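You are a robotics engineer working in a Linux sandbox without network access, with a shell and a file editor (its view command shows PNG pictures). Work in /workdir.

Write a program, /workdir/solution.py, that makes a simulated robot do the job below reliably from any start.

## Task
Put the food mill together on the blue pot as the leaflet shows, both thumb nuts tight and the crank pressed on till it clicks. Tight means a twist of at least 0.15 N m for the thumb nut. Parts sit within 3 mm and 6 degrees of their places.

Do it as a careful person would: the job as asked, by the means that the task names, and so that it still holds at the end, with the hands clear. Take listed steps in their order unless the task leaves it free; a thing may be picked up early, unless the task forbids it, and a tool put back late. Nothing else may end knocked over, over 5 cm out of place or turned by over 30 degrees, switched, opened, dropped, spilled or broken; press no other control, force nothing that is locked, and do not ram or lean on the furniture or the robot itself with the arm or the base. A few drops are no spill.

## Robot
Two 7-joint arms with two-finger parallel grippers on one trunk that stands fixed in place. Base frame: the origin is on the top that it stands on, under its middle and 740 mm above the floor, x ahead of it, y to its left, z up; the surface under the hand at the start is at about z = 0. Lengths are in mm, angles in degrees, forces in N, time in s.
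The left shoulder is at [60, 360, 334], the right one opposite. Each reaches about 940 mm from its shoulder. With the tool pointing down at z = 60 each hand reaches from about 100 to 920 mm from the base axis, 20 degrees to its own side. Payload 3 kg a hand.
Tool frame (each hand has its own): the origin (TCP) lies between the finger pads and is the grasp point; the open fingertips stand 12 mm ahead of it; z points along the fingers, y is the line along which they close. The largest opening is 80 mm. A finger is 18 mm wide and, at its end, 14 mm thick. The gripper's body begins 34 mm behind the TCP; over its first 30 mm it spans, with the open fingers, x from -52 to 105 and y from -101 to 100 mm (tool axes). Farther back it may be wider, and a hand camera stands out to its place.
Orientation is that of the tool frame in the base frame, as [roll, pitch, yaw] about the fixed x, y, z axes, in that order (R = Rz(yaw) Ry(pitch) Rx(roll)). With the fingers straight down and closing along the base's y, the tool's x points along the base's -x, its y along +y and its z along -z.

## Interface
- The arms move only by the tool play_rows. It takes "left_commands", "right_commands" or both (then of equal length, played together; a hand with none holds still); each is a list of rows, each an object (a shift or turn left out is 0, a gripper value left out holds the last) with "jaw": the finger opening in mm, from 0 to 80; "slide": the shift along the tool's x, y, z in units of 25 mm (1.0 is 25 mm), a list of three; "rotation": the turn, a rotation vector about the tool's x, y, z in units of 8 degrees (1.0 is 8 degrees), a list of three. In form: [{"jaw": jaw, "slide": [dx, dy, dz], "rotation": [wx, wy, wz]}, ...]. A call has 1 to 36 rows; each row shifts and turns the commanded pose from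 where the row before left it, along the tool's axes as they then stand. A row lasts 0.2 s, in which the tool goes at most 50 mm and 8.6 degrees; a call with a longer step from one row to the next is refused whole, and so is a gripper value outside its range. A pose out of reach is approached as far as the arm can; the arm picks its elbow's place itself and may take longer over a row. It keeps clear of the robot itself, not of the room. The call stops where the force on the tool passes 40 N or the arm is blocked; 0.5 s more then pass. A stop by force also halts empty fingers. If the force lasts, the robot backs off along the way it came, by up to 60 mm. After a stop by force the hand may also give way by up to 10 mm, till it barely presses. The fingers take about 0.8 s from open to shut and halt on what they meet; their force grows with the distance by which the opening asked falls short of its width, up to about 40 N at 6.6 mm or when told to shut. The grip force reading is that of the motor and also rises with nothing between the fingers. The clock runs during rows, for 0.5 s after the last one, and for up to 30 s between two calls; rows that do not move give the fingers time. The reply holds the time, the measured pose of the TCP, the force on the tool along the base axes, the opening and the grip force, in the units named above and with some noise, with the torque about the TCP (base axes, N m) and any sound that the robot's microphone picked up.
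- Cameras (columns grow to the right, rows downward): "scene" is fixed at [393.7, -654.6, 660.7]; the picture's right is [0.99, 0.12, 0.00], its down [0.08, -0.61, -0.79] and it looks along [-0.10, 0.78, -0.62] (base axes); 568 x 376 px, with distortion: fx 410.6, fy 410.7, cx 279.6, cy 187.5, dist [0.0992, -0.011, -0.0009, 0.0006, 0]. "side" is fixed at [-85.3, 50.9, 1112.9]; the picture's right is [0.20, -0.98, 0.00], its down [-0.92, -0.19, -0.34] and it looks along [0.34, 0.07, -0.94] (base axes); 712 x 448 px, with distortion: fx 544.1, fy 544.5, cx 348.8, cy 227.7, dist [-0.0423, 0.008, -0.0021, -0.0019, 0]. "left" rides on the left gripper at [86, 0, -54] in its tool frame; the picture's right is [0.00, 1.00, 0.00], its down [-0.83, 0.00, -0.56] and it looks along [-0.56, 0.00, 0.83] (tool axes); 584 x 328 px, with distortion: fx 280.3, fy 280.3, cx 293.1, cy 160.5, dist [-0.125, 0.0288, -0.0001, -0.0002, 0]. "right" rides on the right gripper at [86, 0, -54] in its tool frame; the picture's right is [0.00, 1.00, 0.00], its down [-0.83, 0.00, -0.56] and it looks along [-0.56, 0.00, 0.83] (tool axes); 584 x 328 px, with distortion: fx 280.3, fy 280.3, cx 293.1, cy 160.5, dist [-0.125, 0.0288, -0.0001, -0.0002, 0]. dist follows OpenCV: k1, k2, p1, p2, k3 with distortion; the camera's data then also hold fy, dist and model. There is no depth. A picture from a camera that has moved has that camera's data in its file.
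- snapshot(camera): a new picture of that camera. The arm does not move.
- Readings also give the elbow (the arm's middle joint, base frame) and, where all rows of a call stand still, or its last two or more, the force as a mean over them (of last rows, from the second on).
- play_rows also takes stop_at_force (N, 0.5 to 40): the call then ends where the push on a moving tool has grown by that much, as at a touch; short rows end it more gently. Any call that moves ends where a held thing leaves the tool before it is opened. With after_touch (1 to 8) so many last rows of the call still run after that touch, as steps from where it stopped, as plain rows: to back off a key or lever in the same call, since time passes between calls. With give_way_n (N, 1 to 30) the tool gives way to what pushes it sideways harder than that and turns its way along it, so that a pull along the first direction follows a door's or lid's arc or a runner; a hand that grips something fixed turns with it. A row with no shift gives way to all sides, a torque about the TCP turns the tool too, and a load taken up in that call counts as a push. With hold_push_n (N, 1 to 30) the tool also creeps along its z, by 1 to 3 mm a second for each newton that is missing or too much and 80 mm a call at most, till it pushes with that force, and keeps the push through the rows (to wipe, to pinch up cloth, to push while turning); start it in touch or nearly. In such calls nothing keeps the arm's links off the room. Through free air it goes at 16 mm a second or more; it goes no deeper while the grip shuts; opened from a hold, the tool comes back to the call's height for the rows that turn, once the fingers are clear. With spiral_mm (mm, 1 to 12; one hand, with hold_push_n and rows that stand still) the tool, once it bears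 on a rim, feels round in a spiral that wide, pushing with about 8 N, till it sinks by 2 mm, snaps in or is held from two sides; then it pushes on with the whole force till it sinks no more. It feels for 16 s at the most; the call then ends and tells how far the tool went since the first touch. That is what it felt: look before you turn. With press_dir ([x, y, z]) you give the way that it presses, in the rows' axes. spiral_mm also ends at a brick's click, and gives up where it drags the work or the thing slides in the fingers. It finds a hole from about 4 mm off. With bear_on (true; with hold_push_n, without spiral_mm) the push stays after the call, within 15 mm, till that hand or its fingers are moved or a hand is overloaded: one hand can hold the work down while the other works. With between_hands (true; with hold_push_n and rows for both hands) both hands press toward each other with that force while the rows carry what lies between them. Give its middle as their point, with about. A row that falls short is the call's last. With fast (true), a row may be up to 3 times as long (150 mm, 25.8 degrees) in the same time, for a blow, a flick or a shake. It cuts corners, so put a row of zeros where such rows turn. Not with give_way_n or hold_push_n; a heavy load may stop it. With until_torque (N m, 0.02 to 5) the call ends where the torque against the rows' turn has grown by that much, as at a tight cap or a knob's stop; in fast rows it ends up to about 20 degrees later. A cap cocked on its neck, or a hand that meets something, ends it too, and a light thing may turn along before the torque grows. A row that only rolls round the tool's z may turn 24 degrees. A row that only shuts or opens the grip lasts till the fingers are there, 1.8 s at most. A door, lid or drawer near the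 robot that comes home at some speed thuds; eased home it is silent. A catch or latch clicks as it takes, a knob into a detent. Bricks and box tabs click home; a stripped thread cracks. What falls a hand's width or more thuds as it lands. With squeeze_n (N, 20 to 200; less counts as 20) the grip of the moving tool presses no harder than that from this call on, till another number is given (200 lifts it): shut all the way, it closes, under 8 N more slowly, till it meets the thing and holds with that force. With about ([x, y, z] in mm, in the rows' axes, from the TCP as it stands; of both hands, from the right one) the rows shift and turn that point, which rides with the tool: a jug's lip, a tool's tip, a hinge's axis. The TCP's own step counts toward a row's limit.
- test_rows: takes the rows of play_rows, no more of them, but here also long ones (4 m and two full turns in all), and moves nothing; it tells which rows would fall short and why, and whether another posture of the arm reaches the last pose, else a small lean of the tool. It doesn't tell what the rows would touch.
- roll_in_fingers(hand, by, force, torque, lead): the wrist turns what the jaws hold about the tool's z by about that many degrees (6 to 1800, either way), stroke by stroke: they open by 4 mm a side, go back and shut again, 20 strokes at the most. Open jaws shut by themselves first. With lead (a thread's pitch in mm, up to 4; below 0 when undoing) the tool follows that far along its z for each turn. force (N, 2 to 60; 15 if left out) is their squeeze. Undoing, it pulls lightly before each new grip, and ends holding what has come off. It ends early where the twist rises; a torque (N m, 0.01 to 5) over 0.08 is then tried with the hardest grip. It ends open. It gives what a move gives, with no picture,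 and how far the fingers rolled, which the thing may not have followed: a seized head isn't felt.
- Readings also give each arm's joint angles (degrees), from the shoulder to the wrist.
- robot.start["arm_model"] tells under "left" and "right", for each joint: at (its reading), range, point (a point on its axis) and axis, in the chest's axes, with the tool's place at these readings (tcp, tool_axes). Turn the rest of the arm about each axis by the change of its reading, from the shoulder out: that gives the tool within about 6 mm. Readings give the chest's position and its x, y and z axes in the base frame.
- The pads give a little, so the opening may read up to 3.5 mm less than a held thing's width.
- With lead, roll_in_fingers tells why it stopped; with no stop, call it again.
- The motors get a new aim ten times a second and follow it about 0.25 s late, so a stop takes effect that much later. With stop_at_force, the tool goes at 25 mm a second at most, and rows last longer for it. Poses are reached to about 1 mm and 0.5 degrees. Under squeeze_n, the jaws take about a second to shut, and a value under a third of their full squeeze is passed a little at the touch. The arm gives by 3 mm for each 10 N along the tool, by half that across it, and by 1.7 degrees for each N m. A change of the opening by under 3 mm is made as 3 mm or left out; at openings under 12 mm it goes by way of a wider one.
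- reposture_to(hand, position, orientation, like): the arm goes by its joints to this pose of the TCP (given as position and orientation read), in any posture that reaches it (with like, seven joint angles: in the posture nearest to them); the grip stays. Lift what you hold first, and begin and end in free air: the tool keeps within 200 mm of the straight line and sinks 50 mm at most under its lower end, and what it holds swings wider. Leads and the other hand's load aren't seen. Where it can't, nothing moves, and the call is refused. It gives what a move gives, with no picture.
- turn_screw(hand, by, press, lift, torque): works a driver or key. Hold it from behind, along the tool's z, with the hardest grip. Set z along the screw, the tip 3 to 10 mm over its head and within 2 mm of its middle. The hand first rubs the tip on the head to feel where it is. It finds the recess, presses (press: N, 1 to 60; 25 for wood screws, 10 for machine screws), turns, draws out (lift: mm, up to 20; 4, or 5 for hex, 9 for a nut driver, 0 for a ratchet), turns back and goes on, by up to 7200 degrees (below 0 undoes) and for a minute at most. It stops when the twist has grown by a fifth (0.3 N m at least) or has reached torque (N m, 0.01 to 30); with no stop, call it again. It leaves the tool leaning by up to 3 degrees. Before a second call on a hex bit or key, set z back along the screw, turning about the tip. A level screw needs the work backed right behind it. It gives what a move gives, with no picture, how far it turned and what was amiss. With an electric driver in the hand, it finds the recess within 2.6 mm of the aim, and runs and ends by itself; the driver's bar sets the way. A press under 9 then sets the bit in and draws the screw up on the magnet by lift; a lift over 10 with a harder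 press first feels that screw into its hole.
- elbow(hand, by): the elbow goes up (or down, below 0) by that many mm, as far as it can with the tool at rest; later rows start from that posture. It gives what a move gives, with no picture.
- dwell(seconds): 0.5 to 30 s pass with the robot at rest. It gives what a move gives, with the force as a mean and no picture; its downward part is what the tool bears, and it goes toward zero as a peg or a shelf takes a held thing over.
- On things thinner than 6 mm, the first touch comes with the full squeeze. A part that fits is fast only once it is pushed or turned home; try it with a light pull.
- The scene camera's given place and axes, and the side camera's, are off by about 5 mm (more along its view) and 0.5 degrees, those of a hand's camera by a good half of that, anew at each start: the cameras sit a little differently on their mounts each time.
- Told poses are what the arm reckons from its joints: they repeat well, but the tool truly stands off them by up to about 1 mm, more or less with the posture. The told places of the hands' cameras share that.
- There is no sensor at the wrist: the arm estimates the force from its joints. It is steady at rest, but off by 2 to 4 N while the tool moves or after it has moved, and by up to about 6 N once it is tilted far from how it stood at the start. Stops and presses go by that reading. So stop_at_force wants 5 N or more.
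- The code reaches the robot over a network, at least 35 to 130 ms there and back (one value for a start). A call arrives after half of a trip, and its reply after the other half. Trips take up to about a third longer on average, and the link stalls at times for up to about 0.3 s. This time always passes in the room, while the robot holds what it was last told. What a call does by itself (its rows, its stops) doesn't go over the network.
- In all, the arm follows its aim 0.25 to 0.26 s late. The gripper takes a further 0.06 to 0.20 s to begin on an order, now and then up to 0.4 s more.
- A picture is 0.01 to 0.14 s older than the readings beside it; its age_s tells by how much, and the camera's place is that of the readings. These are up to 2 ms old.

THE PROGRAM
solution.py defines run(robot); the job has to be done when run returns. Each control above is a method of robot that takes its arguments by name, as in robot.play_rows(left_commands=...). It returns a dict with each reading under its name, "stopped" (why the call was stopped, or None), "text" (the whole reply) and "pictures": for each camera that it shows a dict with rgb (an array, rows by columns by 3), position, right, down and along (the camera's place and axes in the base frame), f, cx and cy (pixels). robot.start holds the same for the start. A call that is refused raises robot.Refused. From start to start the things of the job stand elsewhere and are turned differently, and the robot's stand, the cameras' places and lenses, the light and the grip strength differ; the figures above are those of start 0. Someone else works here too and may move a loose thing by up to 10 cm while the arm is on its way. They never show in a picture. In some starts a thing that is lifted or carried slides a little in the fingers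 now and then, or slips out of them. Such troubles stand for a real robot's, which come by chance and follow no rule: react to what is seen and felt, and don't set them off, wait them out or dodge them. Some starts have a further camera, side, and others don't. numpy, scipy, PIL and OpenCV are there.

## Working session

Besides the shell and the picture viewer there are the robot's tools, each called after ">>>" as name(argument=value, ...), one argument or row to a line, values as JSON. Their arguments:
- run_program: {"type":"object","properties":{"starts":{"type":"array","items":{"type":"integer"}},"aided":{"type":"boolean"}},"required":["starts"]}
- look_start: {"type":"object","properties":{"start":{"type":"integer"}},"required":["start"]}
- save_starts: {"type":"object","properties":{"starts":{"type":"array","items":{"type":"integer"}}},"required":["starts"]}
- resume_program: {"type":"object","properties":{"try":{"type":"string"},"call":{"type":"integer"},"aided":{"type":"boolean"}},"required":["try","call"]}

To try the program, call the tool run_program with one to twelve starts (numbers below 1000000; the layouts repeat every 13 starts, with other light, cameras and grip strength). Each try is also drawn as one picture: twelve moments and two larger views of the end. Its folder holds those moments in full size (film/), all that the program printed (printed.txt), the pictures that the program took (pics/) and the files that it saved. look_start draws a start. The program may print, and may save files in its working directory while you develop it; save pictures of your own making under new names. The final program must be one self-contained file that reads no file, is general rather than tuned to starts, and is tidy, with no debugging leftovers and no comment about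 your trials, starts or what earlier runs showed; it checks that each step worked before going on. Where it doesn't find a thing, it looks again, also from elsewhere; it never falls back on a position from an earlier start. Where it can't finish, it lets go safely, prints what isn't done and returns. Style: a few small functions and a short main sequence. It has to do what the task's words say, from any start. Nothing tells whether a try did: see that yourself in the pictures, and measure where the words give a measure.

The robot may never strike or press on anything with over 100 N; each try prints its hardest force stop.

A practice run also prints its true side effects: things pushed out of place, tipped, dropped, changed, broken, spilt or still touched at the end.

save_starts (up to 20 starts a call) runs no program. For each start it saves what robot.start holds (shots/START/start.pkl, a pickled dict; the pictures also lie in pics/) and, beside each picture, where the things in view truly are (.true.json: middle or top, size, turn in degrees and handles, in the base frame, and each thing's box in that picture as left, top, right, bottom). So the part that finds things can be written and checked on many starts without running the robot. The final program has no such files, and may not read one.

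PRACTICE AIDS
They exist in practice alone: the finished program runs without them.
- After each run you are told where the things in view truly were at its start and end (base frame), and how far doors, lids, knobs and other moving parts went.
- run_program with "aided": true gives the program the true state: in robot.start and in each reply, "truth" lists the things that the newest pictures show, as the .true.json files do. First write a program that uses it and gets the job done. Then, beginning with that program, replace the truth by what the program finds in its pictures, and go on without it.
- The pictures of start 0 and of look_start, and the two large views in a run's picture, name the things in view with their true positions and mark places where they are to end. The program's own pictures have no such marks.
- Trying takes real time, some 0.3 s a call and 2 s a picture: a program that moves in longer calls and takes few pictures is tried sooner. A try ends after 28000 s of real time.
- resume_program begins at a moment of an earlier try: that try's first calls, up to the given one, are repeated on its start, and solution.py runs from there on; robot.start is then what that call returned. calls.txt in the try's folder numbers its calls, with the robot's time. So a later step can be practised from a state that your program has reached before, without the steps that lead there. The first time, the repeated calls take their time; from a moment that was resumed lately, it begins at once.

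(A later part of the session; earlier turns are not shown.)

```bash
cd /workdir && ls && wc -l src/*.py solution.py && ls runs | tail -5 && cat dev/build.py && cat dev/z_debug.py
```

```text
dev
pics
runs
shots
solution.py
src
src_bak1
src_bak2
src_bak3
start0
v
   101 src/a_geometry.py
   144 src/b_shapes.py
   144 src/c_vision.py
   128 src/d_search.py
   228 src/e_arm.py
   160 src/f_scene.py
   174 src/g_plan.py
   327 src/h_job.py
  1512 solution.py
  2918 total
040_start38
041_start27
041_start35
041_start36
041_start37
import glob,sys
parts=sorted(glob.glob('/workdir/src/[a-y]_*.py'))
text=''.join(open(f).read() for f in parts)
for extra in sys.argv[1:]: text+='\n\n'+open(extra).read()
open('/workdir/solution.py','w').write(text); print(len(text.splitlines()),'lines')
# ---- development only
import pickle, time
LOG=[]; TRUTH={}
np.set_printoptions(precision=1,suppress=True,linewidth=200)
SHAPES={id(v):k for k,v in list(globals().items()) if isinstance(v,Shape)}
class Spy:
    def __init__(s,robot): s.r=robot; s.start=robot.start; s.Refused=robot.Refused; s.n=0; s.t=0; s.truth=[]; s.last=robot.start
    def __getattr__(s,k):
        def call(**a):
            s.n+=1; r=getattr(s.r,k)(**a); s.t=r.get('t',s.t)
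            if 'left_position' in r: s.last=r
            if r.get('truth'): s.truth=r['truth']
            if r.get('stopped') and 'until_torque' not in a: say('  stop:',k,str(r['stopped'])[:90])
            if r.get('heard'): say('  heard',r['heard'])
            return r
        return call
LOGF=open('log.txt','w'); _print=print
def say(*a): _print(f'[{SPY.n} {SPY.t:.0f}s]',*a,file=LOGF,flush=True)
def print(*a): say(*a); _print(SPY.n,*[str(x)[:110] for x in a])
def desc(arm,T): p=arm.polar(T); return f'(r{p[1]:.0f} z{p[2]:.0f} s{p[3]:.0f} l{p[4]:.0f})'
_View=View
class View(_View):
    def __init__(s,picture,pose,in_front=()):
        _View.__init__(s,picture,pose,in_front); s.k=len(PICS)
        PICS.append(dict(pic={k:(cv2.imencode('.png',v)[1] if k=='rgb' and v.dtype==np.uint8 else v) for k,v in picture.items()},pose=pose,front=[(SHAPES.get(id(a),"FULL"),b) for a,b in in_front],call=SPY.n,truth=SPY.truth))
PICS=[]
_fit=fit; QUIET=[0]
def fit(shape,pose,views,others,spread,pivot=None):
    p,sc=_fit(shape,pose,views,others,spread,pivot)
    if not QUIET[0]:
        LOG.append(dict(shape=SHAPES.get(id(shape),"FULL"),prior=pose,pose=p,score=sc,views=[v.k for v in views],others=[(SHAPES.get(id(a),"FULL"),b) for a,b in others],spread=spread,pivot=pivot,call=SPY.n))
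        d=untwist(p@inverse(pose))[3:]
        say(f'    fit#{len(LOG)-1} {SHAPES.get(id(shape),"FULL")}{"*" if pivot is not None else ""} {sc:.2f} d',(p-pose)[:3,3],d,'at',p[:3,3],f'tilt {tilt(p):.1f}')
    return p,sc
_search=search
def search(shape,*a):
    QUIET[0]=1; p=_search(shape,*a); QUIET[0]=0
    say('  search',SHAPES.get(id(shape),"FULL"),None if p is None else f'{p[:3,3]} yaw {bearing(p[:3,0]):.0f} tilt {tilt(p):.0f}'); return p
_plan=plan
def plan(scene,part,goals,*a):
    p=_plan(scene,part,goals,*a)
    say('plan',part.name,'seat' if len(goals)<20 else 'shift',None if p.arm is None else f'{p.cost:.1f} {p.arm.name} {desc(p.arm,part.pose@p.grip)} -> {desc(p.arm,goals[p.goal]@p.grip)}'); return p
_feel=Arm.feel
def feel(s,goal,step=2,force=6):
    r=_feel(s,goal,step,force); say('  feel',r,'left',(goal-s.pose)[:3,3],'F',SPY.last[s.name+'_contact_force']); return r
Arm.feel=feel
_jaws=Arm.jaws
def jaws(s,o):
    _jaws(s,o)
    if o==0 and STEP[0]!='tighten': say('  shut',s.opening)
Arm.jaws=jaws
_turn_nut=turn_nut
def turn_nut(arm,nut,deg):
    n=SPY.n; s=arm.polar(arm.pose)[3]; r=_turn_nut(arm,nut,deg)
    if SPY.n-n>3 or abs(r)>0.06: say(f'  turn {s-arm.polar(arm.pose)[3]:.0f}/{deg:.0f} twist {r:.2f} rest {arm.torque}',SPY.n-n,truth_of('thumb nut','mill bowl','enamel pot'))
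    return r
def truth_of(*names): return [(x['name'][-4:],*x['centre'],x.get('yaw')) for n in names for x in SPY.truth if x['name']==n and (x['centre'][2]>30)]
_attempt=attempt
def attempt(scene,step,*a):
    STEP[0]=step.__name__; STEP[1]+=1
    if RESUME and STEP[1]<RESUME['step']: return True
    if RESUME and STEP[1]==RESUME['step']: load_scene(scene,RESUME)
    say('STEP',STEP[1],step.__name__,*[getattr(x,'name',x) for x in a],truth_of('mill bowl','enamel pot'))
    pickle.dump(save_scene(scene),open(f'scene_{SPY.n}.pkl','wb'))
    return _attempt(scene,step,*a)
STEP=['',0]; RESUME=None
def save_scene(sc):
    ts=[*sc.things,sc.bar_rest]
    return dict(step=STEP[1],call=SPY.n,things=[(t.local,None if t.carrier is None else ts.index(t.carrier)) for t in ts],table=sc.table,surveys=sc.surveys,mounts=[a.mount for a in sc.arms],start={k:v for k,v in SPY.start.items() if k in('arm_model','chest position')})
def load_scene(sc,d):
    ts=[*sc.things,sc.bar_rest]
    for t,(l,c) in zip(ts,d['things']): t.local,t.carrier=l,None if c is None else ts[c]
    sc.table,sc.surveys=d['table'],d['surveys']
    for a,m in zip(sc.arms,d['mounts']): a.mount=m
_run=run
def run(robot):
    global SPY
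    SPY=Spy(robot); t0=time.time()
    if RESUME: SPY.start={**RESUME['start'],**robot.start}
    try: _run(SPY)
    finally:
        print('END real',round(time.time()-t0),'cpu',round(time.process_time()))
        pickle.dump(dict(fits=LOG,pics=PICS),open('log.pkl','wb'))
_follow=Arm.follow
def follow(s,poses,**k):
    j0=s.joints; p0=s.pose
    try: _follow(s,poses,**k)
    except Setback as e:
        if 'fell short' in str(e):
            say('  SHORT from',p0[:3,3],j0,'to',poses[-1][:3,3],'n',len(poses),'at',s.pose[:3,3],s.joints,gap(s.pose,poses[-1]))
            print(SPY.last['text'][-400:]); print(SPY.test_rows(**{s.name+'_commands':s.rows(line(s.pose,poses[-1],20)[:36])})['text'])
        raise
Arm.follow=follow
_survey=Scene.survey; RECOVERS=[0]; MAXREC=10
class Quit(Exception): pass
def survey(scene):
    RECOVERS[0]+=1
    if RECOVERS[0]>MAXREC: raise Quit()
    _survey(scene)
Scene.survey=survey
_run2=run
def run(robot):
    try: _run2(robot)
    except Quit: print('QUIT (debug limit)')
```

```bash
cd /workdir && cat src/h_job.py
```

```text
# ---------------------------------------------------------------- handling

NUDGES = [(0, 0), (0, 0), *((r * np.cos(a), r * np.sin(a)) for r in (1.2, 2.4)
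                            for a in np.radians([0, 180, 60, 240, 120, 300]))]


def rise(scene, arm):
    """Bring an arm up over everything on the table."""
    above, known = arm.overhead(arm.pose)[0], scene.leaflet.pose is not None
    if gap(arm.pose, above)[0] > 10 and not arm.stowed:
        for leg in known and route(arm, above, scene.obstacles(arm.load)) or arm.climb():
            arm.follow(leg, exactly=False)
        if arm.pose[2, 3] < 330:
            raise Setback(f"the {arm.name} arm can't rise")


def park(scene, arm):
    rise(scene, arm)
    arm.stow()


def travel(scene, arm, goal):
    """Go to a pose: with a load by a low way if there is an easy one, else from overhead."""
    arm.tried.append(goal)
    obstacles = scene.obstacles(arm.load)
    legs = arm.load and route(arm, goal, obstacles, 0.3)
    if not legs:
        rise(scene, arm)
        arm.swing(goal)
        legs = route(arm, goal, obstacles)
    if not legs:
        raise Setback(f"there is no free way for the {arm.name} hand")
    for leg in legs:
        arm.follow(leg)


def approach(scene, arm, part, grip):
    """Bring the open hand near a part, looking at it on the way; returns the views."""
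    arm.jaws(part.width + 24)
    travel(scene, arm, backed(part.pose @ grip, 90))
    views = [arm.look()]
    scene.track(part, views, ON_TABLE)
    arm.settle(backed(part.pose @ grip, 35))
    views.append(arm.look())
    scene.track(part, views[1:], ON_TABLE)
    scene.track(part, views, ON_TABLE)
    return views


def shut_on(arm, part):
    arm.jaws(0)
    if abs(arm.opening - part.width) > 4:
        raise Setback(f"the fingers missed the {part.name}")


def grasp(arm, part, grip):
    tool = part.pose @ grip
    if arm.feel(tool, 3) and gap(arm.pose, tool)[0] > 3 and arm.feel(tool):
        raise Setback(f"the fingers met something beside the {part.name}")
    shut_on(arm, part)


def take(scene, arm, part, grip):
    approach(scene, arm, part, grip)
    grasp(arm, part, grip)
    error = (inverse(arm.pose) @ part.pose @ grip)[:3, 3] * (1, 0, 1)
    part.put(arm.pose @ frame(*error) @ inverse(grip), arm)
    arm.load, arm.held = part, part.local
    arm.move(backed(arm.pose, 45), 10)


def let_go(arm, part):
    if arm.load:
        part.put(part.pose)
    arm.jaws(part.width + 16)
    arm.move(arm.pose @ frame(*arm.pose[2, :3] * (45, 0, 45)), 10)


def shift(scene, part):
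    """Set a part down on a free spot, from where it's easier to take."""
    (_, arm, grip, _), goal = plan_shift(scene, part)
    if not arm.load:
        take(scene, arm, part, grip)
    travel(scene, arm, raised(goal, 50) @ inverse(part.local))
    seen = scene.track_load(arm, arm.look())
    arm.feel(raised(goal, -1) @ inverse(part.local))
    if seen and (part.pose - goal)[2, 3] > 6:
        raise Setback(f"the {part.name} met something over the table")
    let_go(arm, part)
    part.put(levelled(part.pose, part.shape.rests))
    park(scene, arm)


def clear_hands(scene):
    """Put down what the hands hold and take them away."""
    for arm in scene.arms:
        if arm.load:
            shift(scene, arm.load)
        if not arm.stowed:
            arm.jaws(arm.opening + 12)
            park(scene, arm)


def abandon(arm):
    """Lower what a hand still holds till it rests on something, and let go of it."""
    with contextlib.suppress(Setback, arm.robot.Refused):
        if arm.load and arm.feel(raised(arm.pose, -arm.pose[2, 3]), 4):
            let_go(arm, arm.load)


# ---------------------------------------------------------------- the steps

def aim(part, turn, height):
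    """Where a part should be, so high over its seat, to go onto its mate."""
    place, mate = part.places()[turn], part.seat.mate
    if mate:
        level = (place - mate.pose)[2, 3] + part.seat.mouth
        off = (mate.pose @ frame(z=level) - place)[:2, 3]
        place = frame(*off * (0.5 if part.shape is BAR else 1)) @ place
    return raised(place, height)


def sight(scene, arm, part, needed=False):
    """Look at a held part and at what it goes onto."""
    view, seat = arm.look(), part.seat
    if not scene.track_load(arm, view):
        raise Setback(f"the {part.name} has shifted in the fingers")
    scene.track(seat.base, [view], ON_POT if seat.base.seated else ON_TABLE, needed)
    if seat.mate:
        scene.track(seat.mate, [view], IN_BOWL, False)


def insert(scene, arm, part, turn):
    """Lower a held part onto its seat, trying a little to the side where it catches."""
    seat, hover = part.seat, HOVER - part.places()[turn][2, 3]
    travel(scene, arm, aim(part, turn, hover) @ inverse(part.local))
    sight(scene, arm, part, needed=True)
    for nudge in NUDGES:
        arm.feel(aim(part, turn, seat.mouth + 7) @ inverse(part.local), 5, 8)
        sight(scene, arm, part)
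        start, end = (frame(*nudge) @ aim(part, turn, height) @ inverse(part.local)
                      for height in (seat.mouth + 3, seat.drop - 1.5))
        arm.settle(start)
        arm.feel(end)
        if (arm.pose - end)[2, 3] < 1.5 + min(seat.mouth / 2, 7):
            sight(scene, arm, part)
            off = part.pose - aim(part, turn, seat.drop)
            if np.hypot(*off[:2, 3]) < 4 and off[2, 3] < min(seat.mouth / 2, 7) and tilt(part.pose) < 5:
                return
    raise Setback(f"the {part.name} won't go onto its seat")


def check_seat(scene, arm, part, turns):
    """Look whether a part sits on its seat at one of these turns, and not high or askew."""
    view, base = arm.look(), part.seat.base
    for turn in turns:
        part.put(aim(part, turn, 0), base)
        scene.track(base, [view], ON_POT, False)
        place, others = aim(part, turn, 0), scene.bodies(part)
        pose, score = fit(part.shape, place, [view], others, IN_BOWL)
        askew = fit(part.shape, place, [view], others, ASKEW)[1]
        if score > max(0.45, askew - 0.13) and gap(pose, place)[0] < 4.5:
            return part.put(frame(*pose[:2, 3], place[2, 3], bearing(pose[:3, 0])), base)
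    part.put(None)
    raise Setback(f"the {part.name} doesn't sit on its seat")


def inspect(scene, part):
    """Look from above whether a part that isn't on the table has got onto its seat."""
    arm, (tool,) = plan_stroke(scene, np.r_[part.places()[0][:2, 3], HOVER + 35], 80, 1)
    arm.jaws(80)
    travel(scene, arm, tool)
    check_seat(scene, arm, part, range(part.seat.turns))


def make_room(scene):
    """Move the parts that would be hard to get at with the bowl on the pot."""
    bowl = scene.bowl
    if any(thing.pose is None for thing in scene.things):
        raise Setback("not all things can be seen")
    for part in scene.things:
        if part.seat and part is not bowl and gap(part.pose, scene.pot.pose)[0] < 220:
            lying = bowl.pose
            bowl.put(bowl.places()[0])
            cost = min(grips_for(scene, arm, part)[1].min() for arm in scene.arms)
            bowl.put(lying)
            if cost > 7:
                shift(scene, part)


def mount(scene, part):
    """Put a part onto its seat, first moving or turning it where no arm can do that at once."""
    if scene.pot.pose is None:
        raise Setback("the pot can't be seen")
    if part.pose is None:
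        return inspect(scene, part)
    for dearest in (9, 15, np.inf, np.inf):
        found = plan_seating(scene, part)
        if found.cost < dearest:
            _, arm, grip, turn = found
            take(scene, arm, part, grip)
            insert(scene, arm, part, turn)
            let_go(arm, part)
            return check_seat(scene, arm, part, [turn])
        shift(scene, part)
    raise Setback(f"no arm can bring the {part.name} to its seat")


def turn_nut(arm, nut, degrees):
    """Grip a nut, turn it clockwise along its thread and let go; returns the twist that it took.

    That twist is the fall of the reading as the fingers open, which is free of its drift.
    """
    down = -arm.pose[2, :3]
    row = {"slide": (down * 4 / 360 / 25).tolist(), "rotation": (down * 4 / 8).tolist()}
    shut_on(arm, nut)
    if arm.play([row] * int(degrees / 4), until_torque=0.2):
        arm.play([row] * 2)
    twisting = arm.torque
    arm.jaws(36)
    return twisting - arm.torque


def tighten(scene, nut):
    """Screw a nut down, stroke by stroke, till it's tight."""
    arm, stroke = plan_stroke(scene, nut.places()[0][:3, 3] + (0, 0, 9), 36, 28)
    middle, end = stroke[len(stroke) // 2], arm.polar(stroke[-1])[3]
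    arm.jaws(36)
    travel(scene, arm, raised(middle, 50))
    scene.track(scene.bowl, [arm.look()], ON_POT)
    stroke[:, :2, 3] = nut.places()[0][:2, 3]
    arm.feel(middle, 4)
    excess = 0
    for _ in range(100):
        if arm.polar(arm.pose)[3] - end < 20:
            arm.follow(arm.sweep(arm.pose, stroke[0]))
        twisting = turn_nut(arm, nut, min(arm.polar(arm.pose)[3] - end, 48))
        excess = max(0, excess + twisting - 0.16)
        if excess > 0.1:
            break
    else:
        raise Setback("the thumb nut doesn't come tight")
    nut.put(raised(nut.places()[0], -6), scene.bowl)
    arm.follow(arm.sweep(arm.pose, middle))
    arm.move(raised(middle, 50), 10)
    scene.track(scene.bowl, [arm.look()], ON_TABLE, False)


def centring(bowl):
    """The slide that brings the bowl to its place on the pot, and its size in mm."""
    place = min(bowl.places(), key=lambda place: gap(place, bowl.pose)[1])
    turn = wrap(bearing(place[:3, 0]) - bearing(bowl.pose[:3, 0]))
    slide = frame(*place[:2, 3], 0, turn) @ frame(*-bowl.pose[:2, 3])
    return slide, max(np.hypot(*(place - bowl.pose)[:2, 3]), abs(turn) / 1.7)


def centre_bowl(scene, allowed):
    """Slide the bowl back to its place on the pot if the work has walked it off."""
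    bowl = scene.bowl
    if centring(bowl)[1] < allowed:
        return
    _, arm, grip, _ = plan(scene, bowl, bowl.pose[None], np.zeros(1), (45, 0), 47)
    for enough in (1.2, 1.3, 1.4, 1.6, 2, 2.5) if arm else ():
        scene.track_bowl_and_pot(approach(scene, arm, bowl, grip), 0.2)
        slide, size = centring(bowl)
        if size < enough:
            return
        grasp(arm, bowl, grip)
        goal = slide @ arm.pose
        if not arm.feel(goal, 1):
            arm.settle(goal)
        bowl.put(slide @ bowl.pose, scene.pot)
        let_go(arm, bowl)
    raise Setback("the bowl can't be centred on the pot")


def press_crank(scene):
    """Press on the crank's hub with the shut fingers, harder each time, till it clicks."""
    arm, (tool,) = plan_stroke(scene, scene.crank.pose[:3, 3] + (0, 0, 40), 0, 1)
    if any(arm.clicked for arm in scene.arms):
        return
    travel(scene, arm, raised(tool, 50))
    scene.track(scene.bowl, [arm.look()], ON_POT)
    arm.jaws(0)
    tool[:2, 3] = scene.crank.pose[:2, 3] - 12 * tool[:2, 2]
    for force in (15, 25, 35, 40):
        arm.settle(tool)
        arm.feel(raised(tool, -16 - 0.8 * force), 1.5, force)
        arm.move(raised(tool, 10), 10)
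        if arm.clicked:
            return scene.track(scene.bowl, [arm.look()], ON_POT, False)
    raise Setback("the crank doesn't click")


def attempt(scene, step, *arguments):
    """Do a step, starting afresh after each setback; returns whether it was done."""
    for arm in scene.arms:
        arm.tried.clear()
    for tries in range(12):
        try:
            clear_hands(scene)
            if tries or not scene.surveys:
                scene.survey()
            step(scene, *arguments)
            return True
        except (Setback, scene.arms[0].robot.Refused) as setback:
            print("Setback:", setback)
    return False


def run(robot):
    scene = Scene(robot)
    steps = [("make room round the pot", make_room)]
    steps += [(f"put on the {part.name}", mount, part)
             for part in (scene.bowl, scene.disc, scene.paddle, scene.spacer, scene.bar)]
    for nut in scene.nuts:
        steps += [("put on a thumb nut", mount, nut), ("tighten it", tighten, nut)]
    steps += [("centre the bowl", centre_bowl, 0), ("put on the crank", mount, scene.crank),
              ("press it home", press_crank), ("check that the bowl is centred", centre_bowl, 2)]
    while steps and attempt(scene, *steps[0][1:]):
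        steps.pop(0)
    if not attempt(scene, clear_hands):
        for arm in scene.arms:
            abandon(arm)
    print("Not done: " + ", ".join(step[0] for step in steps) if steps else "The mill is together.")
```

>>> run_program(
  starts=[39,41,42,43,44,45,46,47,48,49,50,51],
  aided=true,
)

```text
start 39: the program ran to its end; ended at 4093 s after 1963 calls; force stops 0; side effects: none; picture: runs/042_start39/film.png
truly, at the start (base frame, mm): enamel pot middle [183.0, 148.0, 45.0], turned -98.0 degrees; mill bowl middle [364.0, 452.0, 48.0], turned 78.0 degrees; sieve disc middle [72.0, -135.0, 10.0], turned 88.0 degrees; mill paddle middle [326.0, -172.0, 52.0], turned -10.0 degrees; spacer sleeve middle [350.0, 93.0, 8.0], turned -25.0 degrees; cross bar middle [507.0, 53.0, 18.0], turned -80.0 degrees; thumb nut middle [356.0, 22.0, 8.0], turned 136.0 degrees; thumb nut middle [432.0, -220.0, 8.0], turned -8.0 degrees; mill crank middle [165.0, -17.0, 10.0], turned 36.0 degrees; leaflet middle [671.0, 127.0, 133.0], turned -89.0 degrees; bar rest middle [507.0, 53.0, 7.0], turned -80.0 degrees
truly, at the end (base frame, mm): enamel pot middle [184.0, 149.0, 45.0], turned -98.0 degrees; mill bowl middle [184.0, 149.0, 108.0], turned 81.0 degrees; sieve disc middle [175.0, 147.0, 79.0], turned 24.0 degrees; mill paddle middle [219.0, 159.0, 119.0], turned -162.0 degrees; spacer sleeve middle [178.0, 190.0, 78.0], turned -148.0 degrees; cross bar middle [185.0, 149.0, 139.0], turned -99.0 degrees; thumb nut middle [200.0, 245.0, 151.0], turned 137.0 degrees; thumb nut middle [168.0, 52.0, 151.0], turned 19.0 degrees; mill crank middle [192.0, 180.0, 163.0], turned 81.0 degrees
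188 Setback: the spacer doesn't sit on its seat
324 Setback: the spacer doesn't sit on its seat
460 Setback: the spacer doesn't sit on its seat
596 Setback: the spacer doesn't sit on its seat
732 Setback: the spacer doesn't sit on its seat
868 Setback: the spacer doesn't sit on its seat
1004 Setback: the spacer doesn't sit on its seat
1140 Setback: the spacer doesn't sit on its seat
1834 Setback: the fingers met something beside the bowl
1958 Setback: the crank doesn't sit on its seat
1963 END real 5236 cpu 1587
1963 QUIT (debug limit)

start 41: the program ran to its end; ended at 1637 s after 831 calls; force stops 0; side effects: none; picture: runs/042_start41/film.png
truly, at the start (base frame, mm): enamel pot middle [468.0, 1.0, 45.0], turned 175.0 degrees; mill bowl middle [576.0, -336.0, 48.0], turned -65.0 degrees; sieve disc middle [625.0, 223.0, 10.0], turned -5.0 degrees; mill paddle middle [398.0, 463.0, 52.0], turned -5.0 degrees; spacer sleeve middle [691.0, 326.0, 8.0], turned -99.0 degrees; cross bar middle [340.0, 283.0, 18.0], turned 97.0 degrees; thumb nut middle [337.0, 48.0, 8.0], turned 116.0 degrees; thumb nut middle [518.0, 210.0, 8.0], turned -62.0 degrees; mill crank middle [609.0, 41.0, 10.0], turned -101.0 degrees; bar rest middle [340.0, 283.0, 7.0], turned 97.0 degrees; leaflet middle [185.0, -26.0, 133.0], turned 86.0 degrees
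truly, at the end (base frame, mm): enamel pot middle [468.0, 1.0, 45.0], turned 175.0 degrees; mill bowl middle [468.0, 1.0, 108.0], turned -4.0 degrees; sieve disc middle [468.0, 3.0, 73.0], turned -50.0 degrees; mill paddle middle [466.0, -1.0, 120.0], turned -64.0 degrees; spacer sleeve middle [468.0, 2.0, 126.0], turned -136.0 degrees; cross bar middle [468.0, 1.0, 139.0], turned -4.0 degrees; thumb nut middle [370.0, 8.0, 151.0], turned 98.0 degrees; thumb nut middle [566.0, -5.0, 151.0], turned -121.0 degrees; mill crank middle [436.0, 4.0, 179.0], turned 176.0 degrees
117 Setback: the sieve disc slipped out of the fingers
831 The mill is together.
831 END real 2613 cpu 242

start 42: the program ran to its end; ended at 1844 s after 944 calls; force stops 0; side effects: none; picture: runs/042_start42/film.png
truly, at the start (base frame, mm): enamel pot middle [622.0, 82.0, 45.0], turned 172.0 degrees; mill bowl middle [925.0, 89.0, 48.0], turned -67.0 degrees; sieve disc middle [433.0, 236.0, 10.0], turned -97.0 degrees; mill paddle middle [84.0, 168.0, 52.0], turned -9.0 degrees; spacer sleeve middle [357.0, -109.0, 8.0], turned 20.0 degrees; cross bar middle [328.0, 29.0, 18.0], turned 179.0 degrees; thumb nut middle [224.0, 243.0, 8.0], turned 128.0 degrees; thumb nut middle [348.0, 124.0, 8.0], turned -102.0 degrees; mill crank middle [325.0, 349.0, 10.0], turned -72.0 degrees; leaflet middle [674.0, -263.0, 133.0], turned 176.0 degrees; bar rest middle [328.0, 29.0, 7.0], turned 179.0 degrees
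truly, at the end (base frame, mm): enamel pot middle [621.0, 82.0, 45.0], turned 172.0 degrees; mill bowl middle [621.0, 83.0, 108.0], turned -9.0 degrees; sieve disc middle [621.0, 83.0, 73.0], turned -109.0 degrees; mill paddle middle [622.0, 80.0, 120.0], turned -8.0 degrees; spacer sleeve middle [620.0, 83.0, 126.0], turned 13.0 degrees; cross bar middle [621.0, 84.0, 139.0], turned 171.0 degrees; thumb nut middle [524.0, 98.0, 151.0], turned 77.0 degrees; thumb nut middle [718.0, 67.0, 151.0], turned -127.0 degrees; mill crank middle [590.0, 87.0, 179.0], turned 172.0 degrees
122 Setback: the paddle slipped out of the fingers
183 Setback: the paddle slipped out of the fingers
944 The mill is together.
944 END real 2678 cpu 273

start 43: the program ran to its end; ended at 1863 s after 939 calls; force stops 0; side effects: none; picture: runs/042_start43/film.png
truly, at the start (base frame, mm): enamel pot middle [543.0, 151.0, 45.0], turned 105.0 degrees; mill bowl middle [871.0, 103.0, 48.0], turned -164.0 degrees; sieve disc middle [283.0, 296.0, 10.0], turned 154.0 degrees; mill paddle middle [133.0, -82.0, 52.0], turned -157.0 degrees; spacer sleeve middle [631.0, -86.0, 8.0], turned -19.0 degrees; cross bar middle [333.0, -45.0, 18.0], turned -176.0 degrees; thumb nut middle [101.0, 80.0, 8.0], turned 54.0 degrees; thumb nut middle [305.0, 127.0, 8.0], turned 76.0 degrees; mill crank middle [525.0, -41.0, 10.0], turned 113.0 degrees; leaflet middle [664.0, -269.0, 133.0], turned -169.0 degrees; bar rest middle [333.0, -45.0, 7.0], turned -176.0 degrees
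truly, at the end (base frame, mm): enamel pot middle [543.0, 151.0, 45.0], turned 105.0 degrees; mill bowl middle [543.0, 151.0, 108.0], turned 105.0 degrees; sieve disc middle [542.0, 151.0, 73.0], turned 139.0 degrees; mill paddle middle [541.0, 149.0, 120.0], turned -74.0 degrees; spacer sleeve middle [543.0, 153.0, 126.0], turned -2.0 degrees; cross bar middle [543.0, 152.0, 139.0], turned -75.0 degrees; thumb nut middle [568.0, 56.0, 151.0], turned -3.0 degrees; thumb nut middle [517.0, 245.0, 151.0], turned 48.0 degrees; mill crank middle [534.0, 183.0, 179.0], turned 106.0 degrees
753 Setback: the crank slipped out of the fingers
939 The mill is together.
939 END real 2616 cpu 243

start 44: the program ran to its end; ended at 1569 s after 797 calls; force stops 0; side effects: none; picture: runs/042_start44/film.png
truly, at the start (base frame, mm): enamel pot middle [473.0, -48.0, 45.0], turned -92.0 degrees; mill bowl middle [470.0, -321.0, 48.0], turned -107.0 degrees; sieve disc middle [654.0, 218.0, 10.0], turned 18.0 degrees; mill paddle middle [342.0, 388.0, 52.0], turned 149.0 degrees; spacer sleeve middle [444.0, 208.0, 8.0], turned -23.0 degrees; cross bar middle [350.0, 200.0, 18.0], turned 88.0 degrees; thumb nut middle [544.0, 224.0, 8.0], turned 57.0 degrees; thumb nut middle [610.0, 115.0, 8.0], turned 164.0 degrees; mill crank middle [601.0, 348.0, 10.0], turned -30.0 degrees; bar rest middle [350.0, 200.0, 7.0], turned 88.0 degrees; leaflet middle [182.0, -75.0, 133.0], turned 91.0 degrees
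truly, at the end (base frame, mm): enamel pot middle [473.0, -47.0, 45.0], turned -92.0 degrees; mill bowl middle [473.0, -47.0, 108.0], turned -91.0 degrees; sieve disc middle [474.0, -47.0, 73.0], turned -16.0 degrees; mill paddle middle [476.0, -44.0, 120.0], turned 89.0 degrees; spacer sleeve middle [474.0, -45.0, 126.0], turned -60.0 degrees; cross bar middle [474.0, -46.0, 139.0], turned 89.0 degrees; thumb nut middle [475.0, 51.0, 151.0], turned 3.0 degrees; thumb nut middle [471.0, -145.0, 151.0], turned 59.0 degrees; mill crank middle [475.0, -14.0, 179.0], turned 88.0 degrees
797 The mill is together.
797 END real 2394 cpu 181

start 45: the program ran to its end; ended at 1692 s after 839 calls; force stops 0; side effects: none; picture: runs/042_start45/film.png
truly, at the start (base frame, mm): enamel pot middle [524.0, 20.0, 45.0], turned 20.0 degrees; mill bowl middle [572.0, -281.0, 48.0], turned -7.0 degrees; sieve disc middle [512.0, 228.0, 10.0], turned 85.0 degrees; mill paddle middle [356.0, 488.0, 52.0], turned -155.0 degrees; spacer sleeve middle [634.0, 248.0, 8.0], turned -121.0 degrees; cross bar middle [311.0, 284.0, 18.0], turned 80.0 degrees; thumb nut middle [348.0, 112.0, 8.0], turned 37.0 degrees; thumb nut middle [707.0, 308.0, 8.0], turned -177.0 degrees; mill crank middle [543.0, 414.0, 10.0], turned 90.0 degrees; bar rest middle [311.0, 284.0, 7.0], turned 80.0 degrees
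truly, at the end (base frame, mm): enamel pot middle [524.0, 20.0, 45.0], turned 20.0 degrees; mill bowl middle [523.0, 20.0, 108.0], turned 19.0 degrees; sieve disc middle [523.0, 20.0, 73.0], turned 75.0 degrees; mill paddle middle [523.0, 23.0, 120.0], turned 141.0 degrees; spacer sleeve middle [524.0, 20.0, 126.0], turned -130.0 degrees; cross bar middle [523.0, 19.0, 139.0], turned 19.0 degrees; thumb nut middle [431.0, -12.0, 151.0], turned 10.0 degrees; thumb nut middle [616.0, 51.0, 151.0], turned 149.0 degrees; mill crank middle [552.0, 30.0, 179.0], turned 19.0 degrees
731 Setback: the crank isn't where it was
839 The mill is together.
839 END real 2599 cpu 219

start 46: the program ran to its end; ended at 1766 s after 897 calls; force stops 0; side effects: none; picture: runs/042_start46/film.png
truly, at the start (base frame, mm): enamel pot middle [204.0, 196.0, 45.0], turned -83.0 degrees; mill bowl middle [290.0, 510.0, 48.0], turned -109.0 degrees; sieve disc middle [419.0, 220.0, 10.0], turned -162.0 degrees; mill paddle middle [293.0, -153.0, 52.0], turned -22.0 degrees; spacer sleeve middle [309.0, -312.0, 8.0], turned 102.0 degrees; cross bar middle [483.0, -76.0, 18.0], turned -89.0 degrees; thumb nut middle [396.0, -186.0, 8.0], turned 154.0 degrees; thumb nut middle [154.0, -173.0, 8.0], turned 94.0 degrees; mill crank middle [122.0, -19.0, 10.0], turned 135.0 degrees; leaflet middle [681.0, 139.0, 133.0], turned -100.0 degrees; bar rest middle [483.0, -76.0, 7.0], turned -89.0 degrees
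truly, at the end (base frame, mm): enamel pot middle [204.0, 196.0, 45.0], turned -83.0 degrees; mill bowl middle [203.0, 195.0, 108.0], turned -81.0 degrees; sieve disc middle [202.0, 195.0, 73.0], turned -153.0 degrees; mill paddle middle [203.0, 192.0, 120.0], turned -20.0 degrees; spacer sleeve middle [202.0, 194.0, 126.0], turned 110.0 degrees; cross bar middle [203.0, 195.0, 139.0], turned -82.0 degrees; thumb nut middle [218.0, 99.0, 151.0], turned 167.0 degrees; thumb nut middle [189.0, 292.0, 151.0], turned 133.0 degrees; mill crank middle [199.0, 164.0, 179.0], turned -95.0 degrees
897 The mill is together.
897 END real 2739 cpu 230

start 47: the program ran to its end; ended at 1871 s after 932 calls; force stops 0; side effects: none; picture: runs/042_start47/film.png
truly, at the start (base frame, mm): enamel pot middle [357.0, -197.0, 45.0], turned -1.0 degrees; mill bowl middle [360.0, 116.0, 48.0], turned -8.0 degrees; sieve disc middle [195.0, -295.0, 10.0], turned -97.0 degrees; mill paddle middle [156.0, -654.0, 52.0], turned -57.0 degrees; spacer sleeve middle [242.0, -417.0, 8.0], turned -50.0 degrees; cross bar middle [409.0, -466.0, 18.0], turned -107.0 degrees; thumb nut middle [471.0, -191.0, 8.0], turned 91.0 degrees; thumb nut middle [526.0, -533.0, 8.0], turned 15.0 degrees; mill crank middle [307.0, -611.0, 10.0], turned 164.0 degrees; leaflet middle [671.0, -208.0, 133.0], turned -103.0 degrees; bar rest middle [409.0, -466.0, 7.0], turned -107.0 degrees
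truly, at the end (base frame, mm): enamel pot middle [357.0, -197.0, 45.0], turned -1.0 degrees; mill bowl middle [356.0, -198.0, 108.0], turned -3.0 degrees; sieve disc middle [356.0, -197.0, 73.0], turned -62.0 degrees; mill paddle middle [359.0, -196.0, 120.0], turned 60.0 degrees; spacer sleeve middle [355.0, -197.0, 126.0], turned -5.0 degrees; cross bar middle [357.0, -197.0, 139.0], turned -3.0 degrees; thumb nut middle [258.0, -193.0, 151.0], turned 91.0 degrees; thumb nut middle [454.0, -202.0, 151.0], turned 16.0 degrees; mill crank middle [326.0, -196.0, 179.0], turned 177.0 degrees; scrap tray middle [375.0, 930.0, 13.0], turned -90.0 degrees
932 The mill is together.
932 END real 2674 cpu 214

start 48: the program ran to its end; ended at 1618 s after 868 calls; force stops 0; side effects: none; picture: runs/042_start48/film.png
truly, at the start (base frame, mm): enamel pot middle [505.0, -18.0, 45.0], turned 3.0 degrees; mill bowl middle [441.0, -409.0, 48.0], turned -144.0 degrees; sieve disc middle [717.0, 91.0, 10.0], turned -154.0 degrees; mill paddle middle [504.0, 375.0, 52.0], turned -88.0 degrees; spacer sleeve middle [391.0, 147.0, 8.0], turned 61.0 degrees; cross bar middle [321.0, 171.0, 18.0], turned 90.0 degrees; thumb nut middle [386.0, 26.0, 8.0], turned -9.0 degrees; thumb nut middle [646.0, 197.0, 8.0], turned 25.0 degrees; mill crank middle [394.0, 389.0, 10.0], turned -138.0 degrees; bar rest middle [321.0, 171.0, 7.0], turned 90.0 degrees
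truly, at the end (base frame, mm): enamel pot middle [505.0, -17.0, 45.0], turned 2.0 degrees; mill bowl middle [505.0, -17.0, 108.0], turned -179.0 degrees; sieve disc middle [505.0, -18.0, 73.0], turned 177.0 degrees; mill paddle middle [502.0, -19.0, 120.0], turned -118.0 degrees; spacer sleeve middle [505.0, -18.0, 126.0], turned 36.0 degrees; cross bar middle [506.0, -17.0, 139.0], turned 1.0 degrees; thumb nut middle [603.0, -15.0, 151.0], turned -24.0 degrees; thumb nut middle [407.0, -19.0, 151.0], turned -28.0 degrees; mill crank middle [475.0, -18.0, 179.0], turned -179.0 degrees
868 The mill is together.
868 END real 2524 cpu 182

start 49: the program ran to its end; ended at 1737 s after 834 calls; force stops 0; side effects: none; picture: runs/042_start49/film.png
truly, at the start (base frame, mm): enamel pot middle [318.0, -279.0, 45.0], turned 2.0 degrees; mill bowl middle [390.0, 38.0, 48.0], turned -167.0 degrees; sieve disc middle [200.0, -615.0, 10.0], turned 151.0 degrees; mill paddle middle [391.0, -683.0, 52.0], turned 165.0 degrees; spacer sleeve middle [521.0, -163.0, 8.0], turned -48.0 degrees; cross bar middle [472.0, -461.0, 18.0], turned -92.0 degrees; thumb nut middle [438.0, -213.0, 8.0], turned -123.0 degrees; thumb nut middle [551.0, -552.0, 8.0], turned 123.0 degrees; mill crank middle [290.0, -487.0, 10.0], turned 174.0 degrees; leaflet middle [686.0, -140.0, 133.0], turned -82.0 degrees
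truly, at the end (base frame, mm): enamel pot middle [318.0, -279.0, 45.0], turned 2.0 degrees; mill bowl middle [319.0, -279.0, 108.0], turned -177.0 degrees; sieve disc middle [318.0, -280.0, 73.0], turned -146.0 degrees; mill paddle middle [316.0, -280.0, 120.0], turned -116.0 degrees; spacer sleeve middle [319.0, -279.0, 126.0], turned -83.0 degrees; cross bar middle [318.0, -279.0, 139.0], turned 3.0 degrees; thumb nut middle [417.0, -274.0, 151.0], turned -142.0 degrees; thumb nut middle [221.0, -283.0, 151.0], turned 169.0 degrees; mill crank middle [349.0, -278.0, 179.0], turned 2.0 degrees; scrap tray middle [375.0, 930.0, 13.0], turned -90.0 degrees
834 The mill is together.
834 END real 2429 cpu 195

start 50: the program ran to its end; ended at 2058 s after 1021 calls; force stops 0; side effects: none; picture: runs/042_start50/film.png
truly, at the start (base frame, mm): enamel pot middle [281.0, 172.0, 45.0], turned -76.0 degrees; mill bowl middle [378.0, 428.0, 48.0], turned -88.0 degrees; sieve disc middle [209.0, -50.0, 10.0], turned -118.0 degrees; mill paddle middle [422.0, -263.0, 52.0], turned 38.0 degrees; spacer sleeve middle [474.0, 132.0, 8.0], turned 167.0 degrees; cross bar middle [425.0, -65.0, 18.0], turned -115.0 degrees; thumb nut middle [520.0, 270.0, 8.0], turned 142.0 degrees; thumb nut middle [117.0, -212.0, 8.0], turned 2.0 degrees; mill crank middle [253.0, -252.0, 10.0], turned 175.0 degrees; leaflet middle [692.0, 180.0, 133.0], turned -81.0 degrees; bar rest middle [425.0, -65.0, 7.0], turned -115.0 degrees
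truly, at the end (base frame, mm): enamel pot middle [282.0, 173.0, 45.0], turned -76.0 degrees; mill bowl middle [281.0, 173.0, 108.0], turned -76.0 degrees; sieve disc middle [281.0, 173.0, 73.0], turned -98.0 degrees; mill paddle middle [283.0, 175.0, 120.0], turned 104.0 degrees; spacer sleeve middle [281.0, 172.0, 126.0], turned 152.0 degrees; cross bar middle [281.0, 173.0, 139.0], turned -76.0 degrees; thumb nut middle [257.0, 268.0, 151.0], turned 139.0 degrees; thumb nut middle [304.0, 78.0, 151.0], turned 55.0 degrees; mill crank middle [289.0, 142.0, 179.0], turned -76.0 degrees
125 Setback: the paddle slipped out of the fingers
847 Setback: the crank slipped out of the fingers
930 Setback: the crank slipped out of the fingers
1021 The mill is together.
1021 END real 2927 cpu 361

start 51: the program ran to its end; ended at 1781 s after 883 calls; force stops 0; side effects: none; picture: runs/042_start51/film.png
truly, at the start (base frame, mm): enamel pot middle [266.0, 187.0, 45.0], turned -90.0 degrees; mill bowl middle [299.0, 504.0, 48.0], turned -123.0 degrees; sieve disc middle [280.0, -52.0, 10.0], turned -122.0 degrees; mill paddle middle [417.0, -273.0, 52.0], turned -128.0 degrees; spacer sleeve middle [338.0, 302.0, 8.0], turned 9.0 degrees; cross bar middle [532.0, -84.0, 18.0], turned -86.0 degrees; thumb nut middle [475.0, 186.0, 8.0], turned -137.0 degrees; thumb nut middle [353.0, 58.0, 8.0], turned 176.0 degrees; mill crank middle [131.0, -91.0, 10.0], turned -82.0 degrees; bar rest middle [532.0, -84.0, 7.0], turned -86.0 degrees; leaflet middle [636.0, 275.0, 133.0], turned -93.0 degrees
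truly, at the end (base frame, mm): enamel pot middle [266.0, 187.0, 45.0], turned -90.0 degrees; mill bowl middle [266.0, 187.0, 108.0], turned 90.0 degrees; sieve disc middle [266.0, 188.0, 73.0], turned -117.0 degrees; mill paddle middle [263.0, 187.0, 120.0], turned -89.0 degrees; cross bar middle [266.0, 188.0, 139.0], turned -90.0 degrees; thumb nut middle [267.0, 285.0, 151.0], turned -95.0 degrees; thumb nut middle [266.0, 89.0, 151.0], turned 162.0 degrees; mill crank middle [266.0, 219.0, 179.0], turned 89.0 degrees
119 Setback: the paddle isn't where it was
747 Setback: the left arm fell short
748 Setback: the crank slipped out of the fingers
883 The mill is together.
883 END real 2847 cpu 312
```

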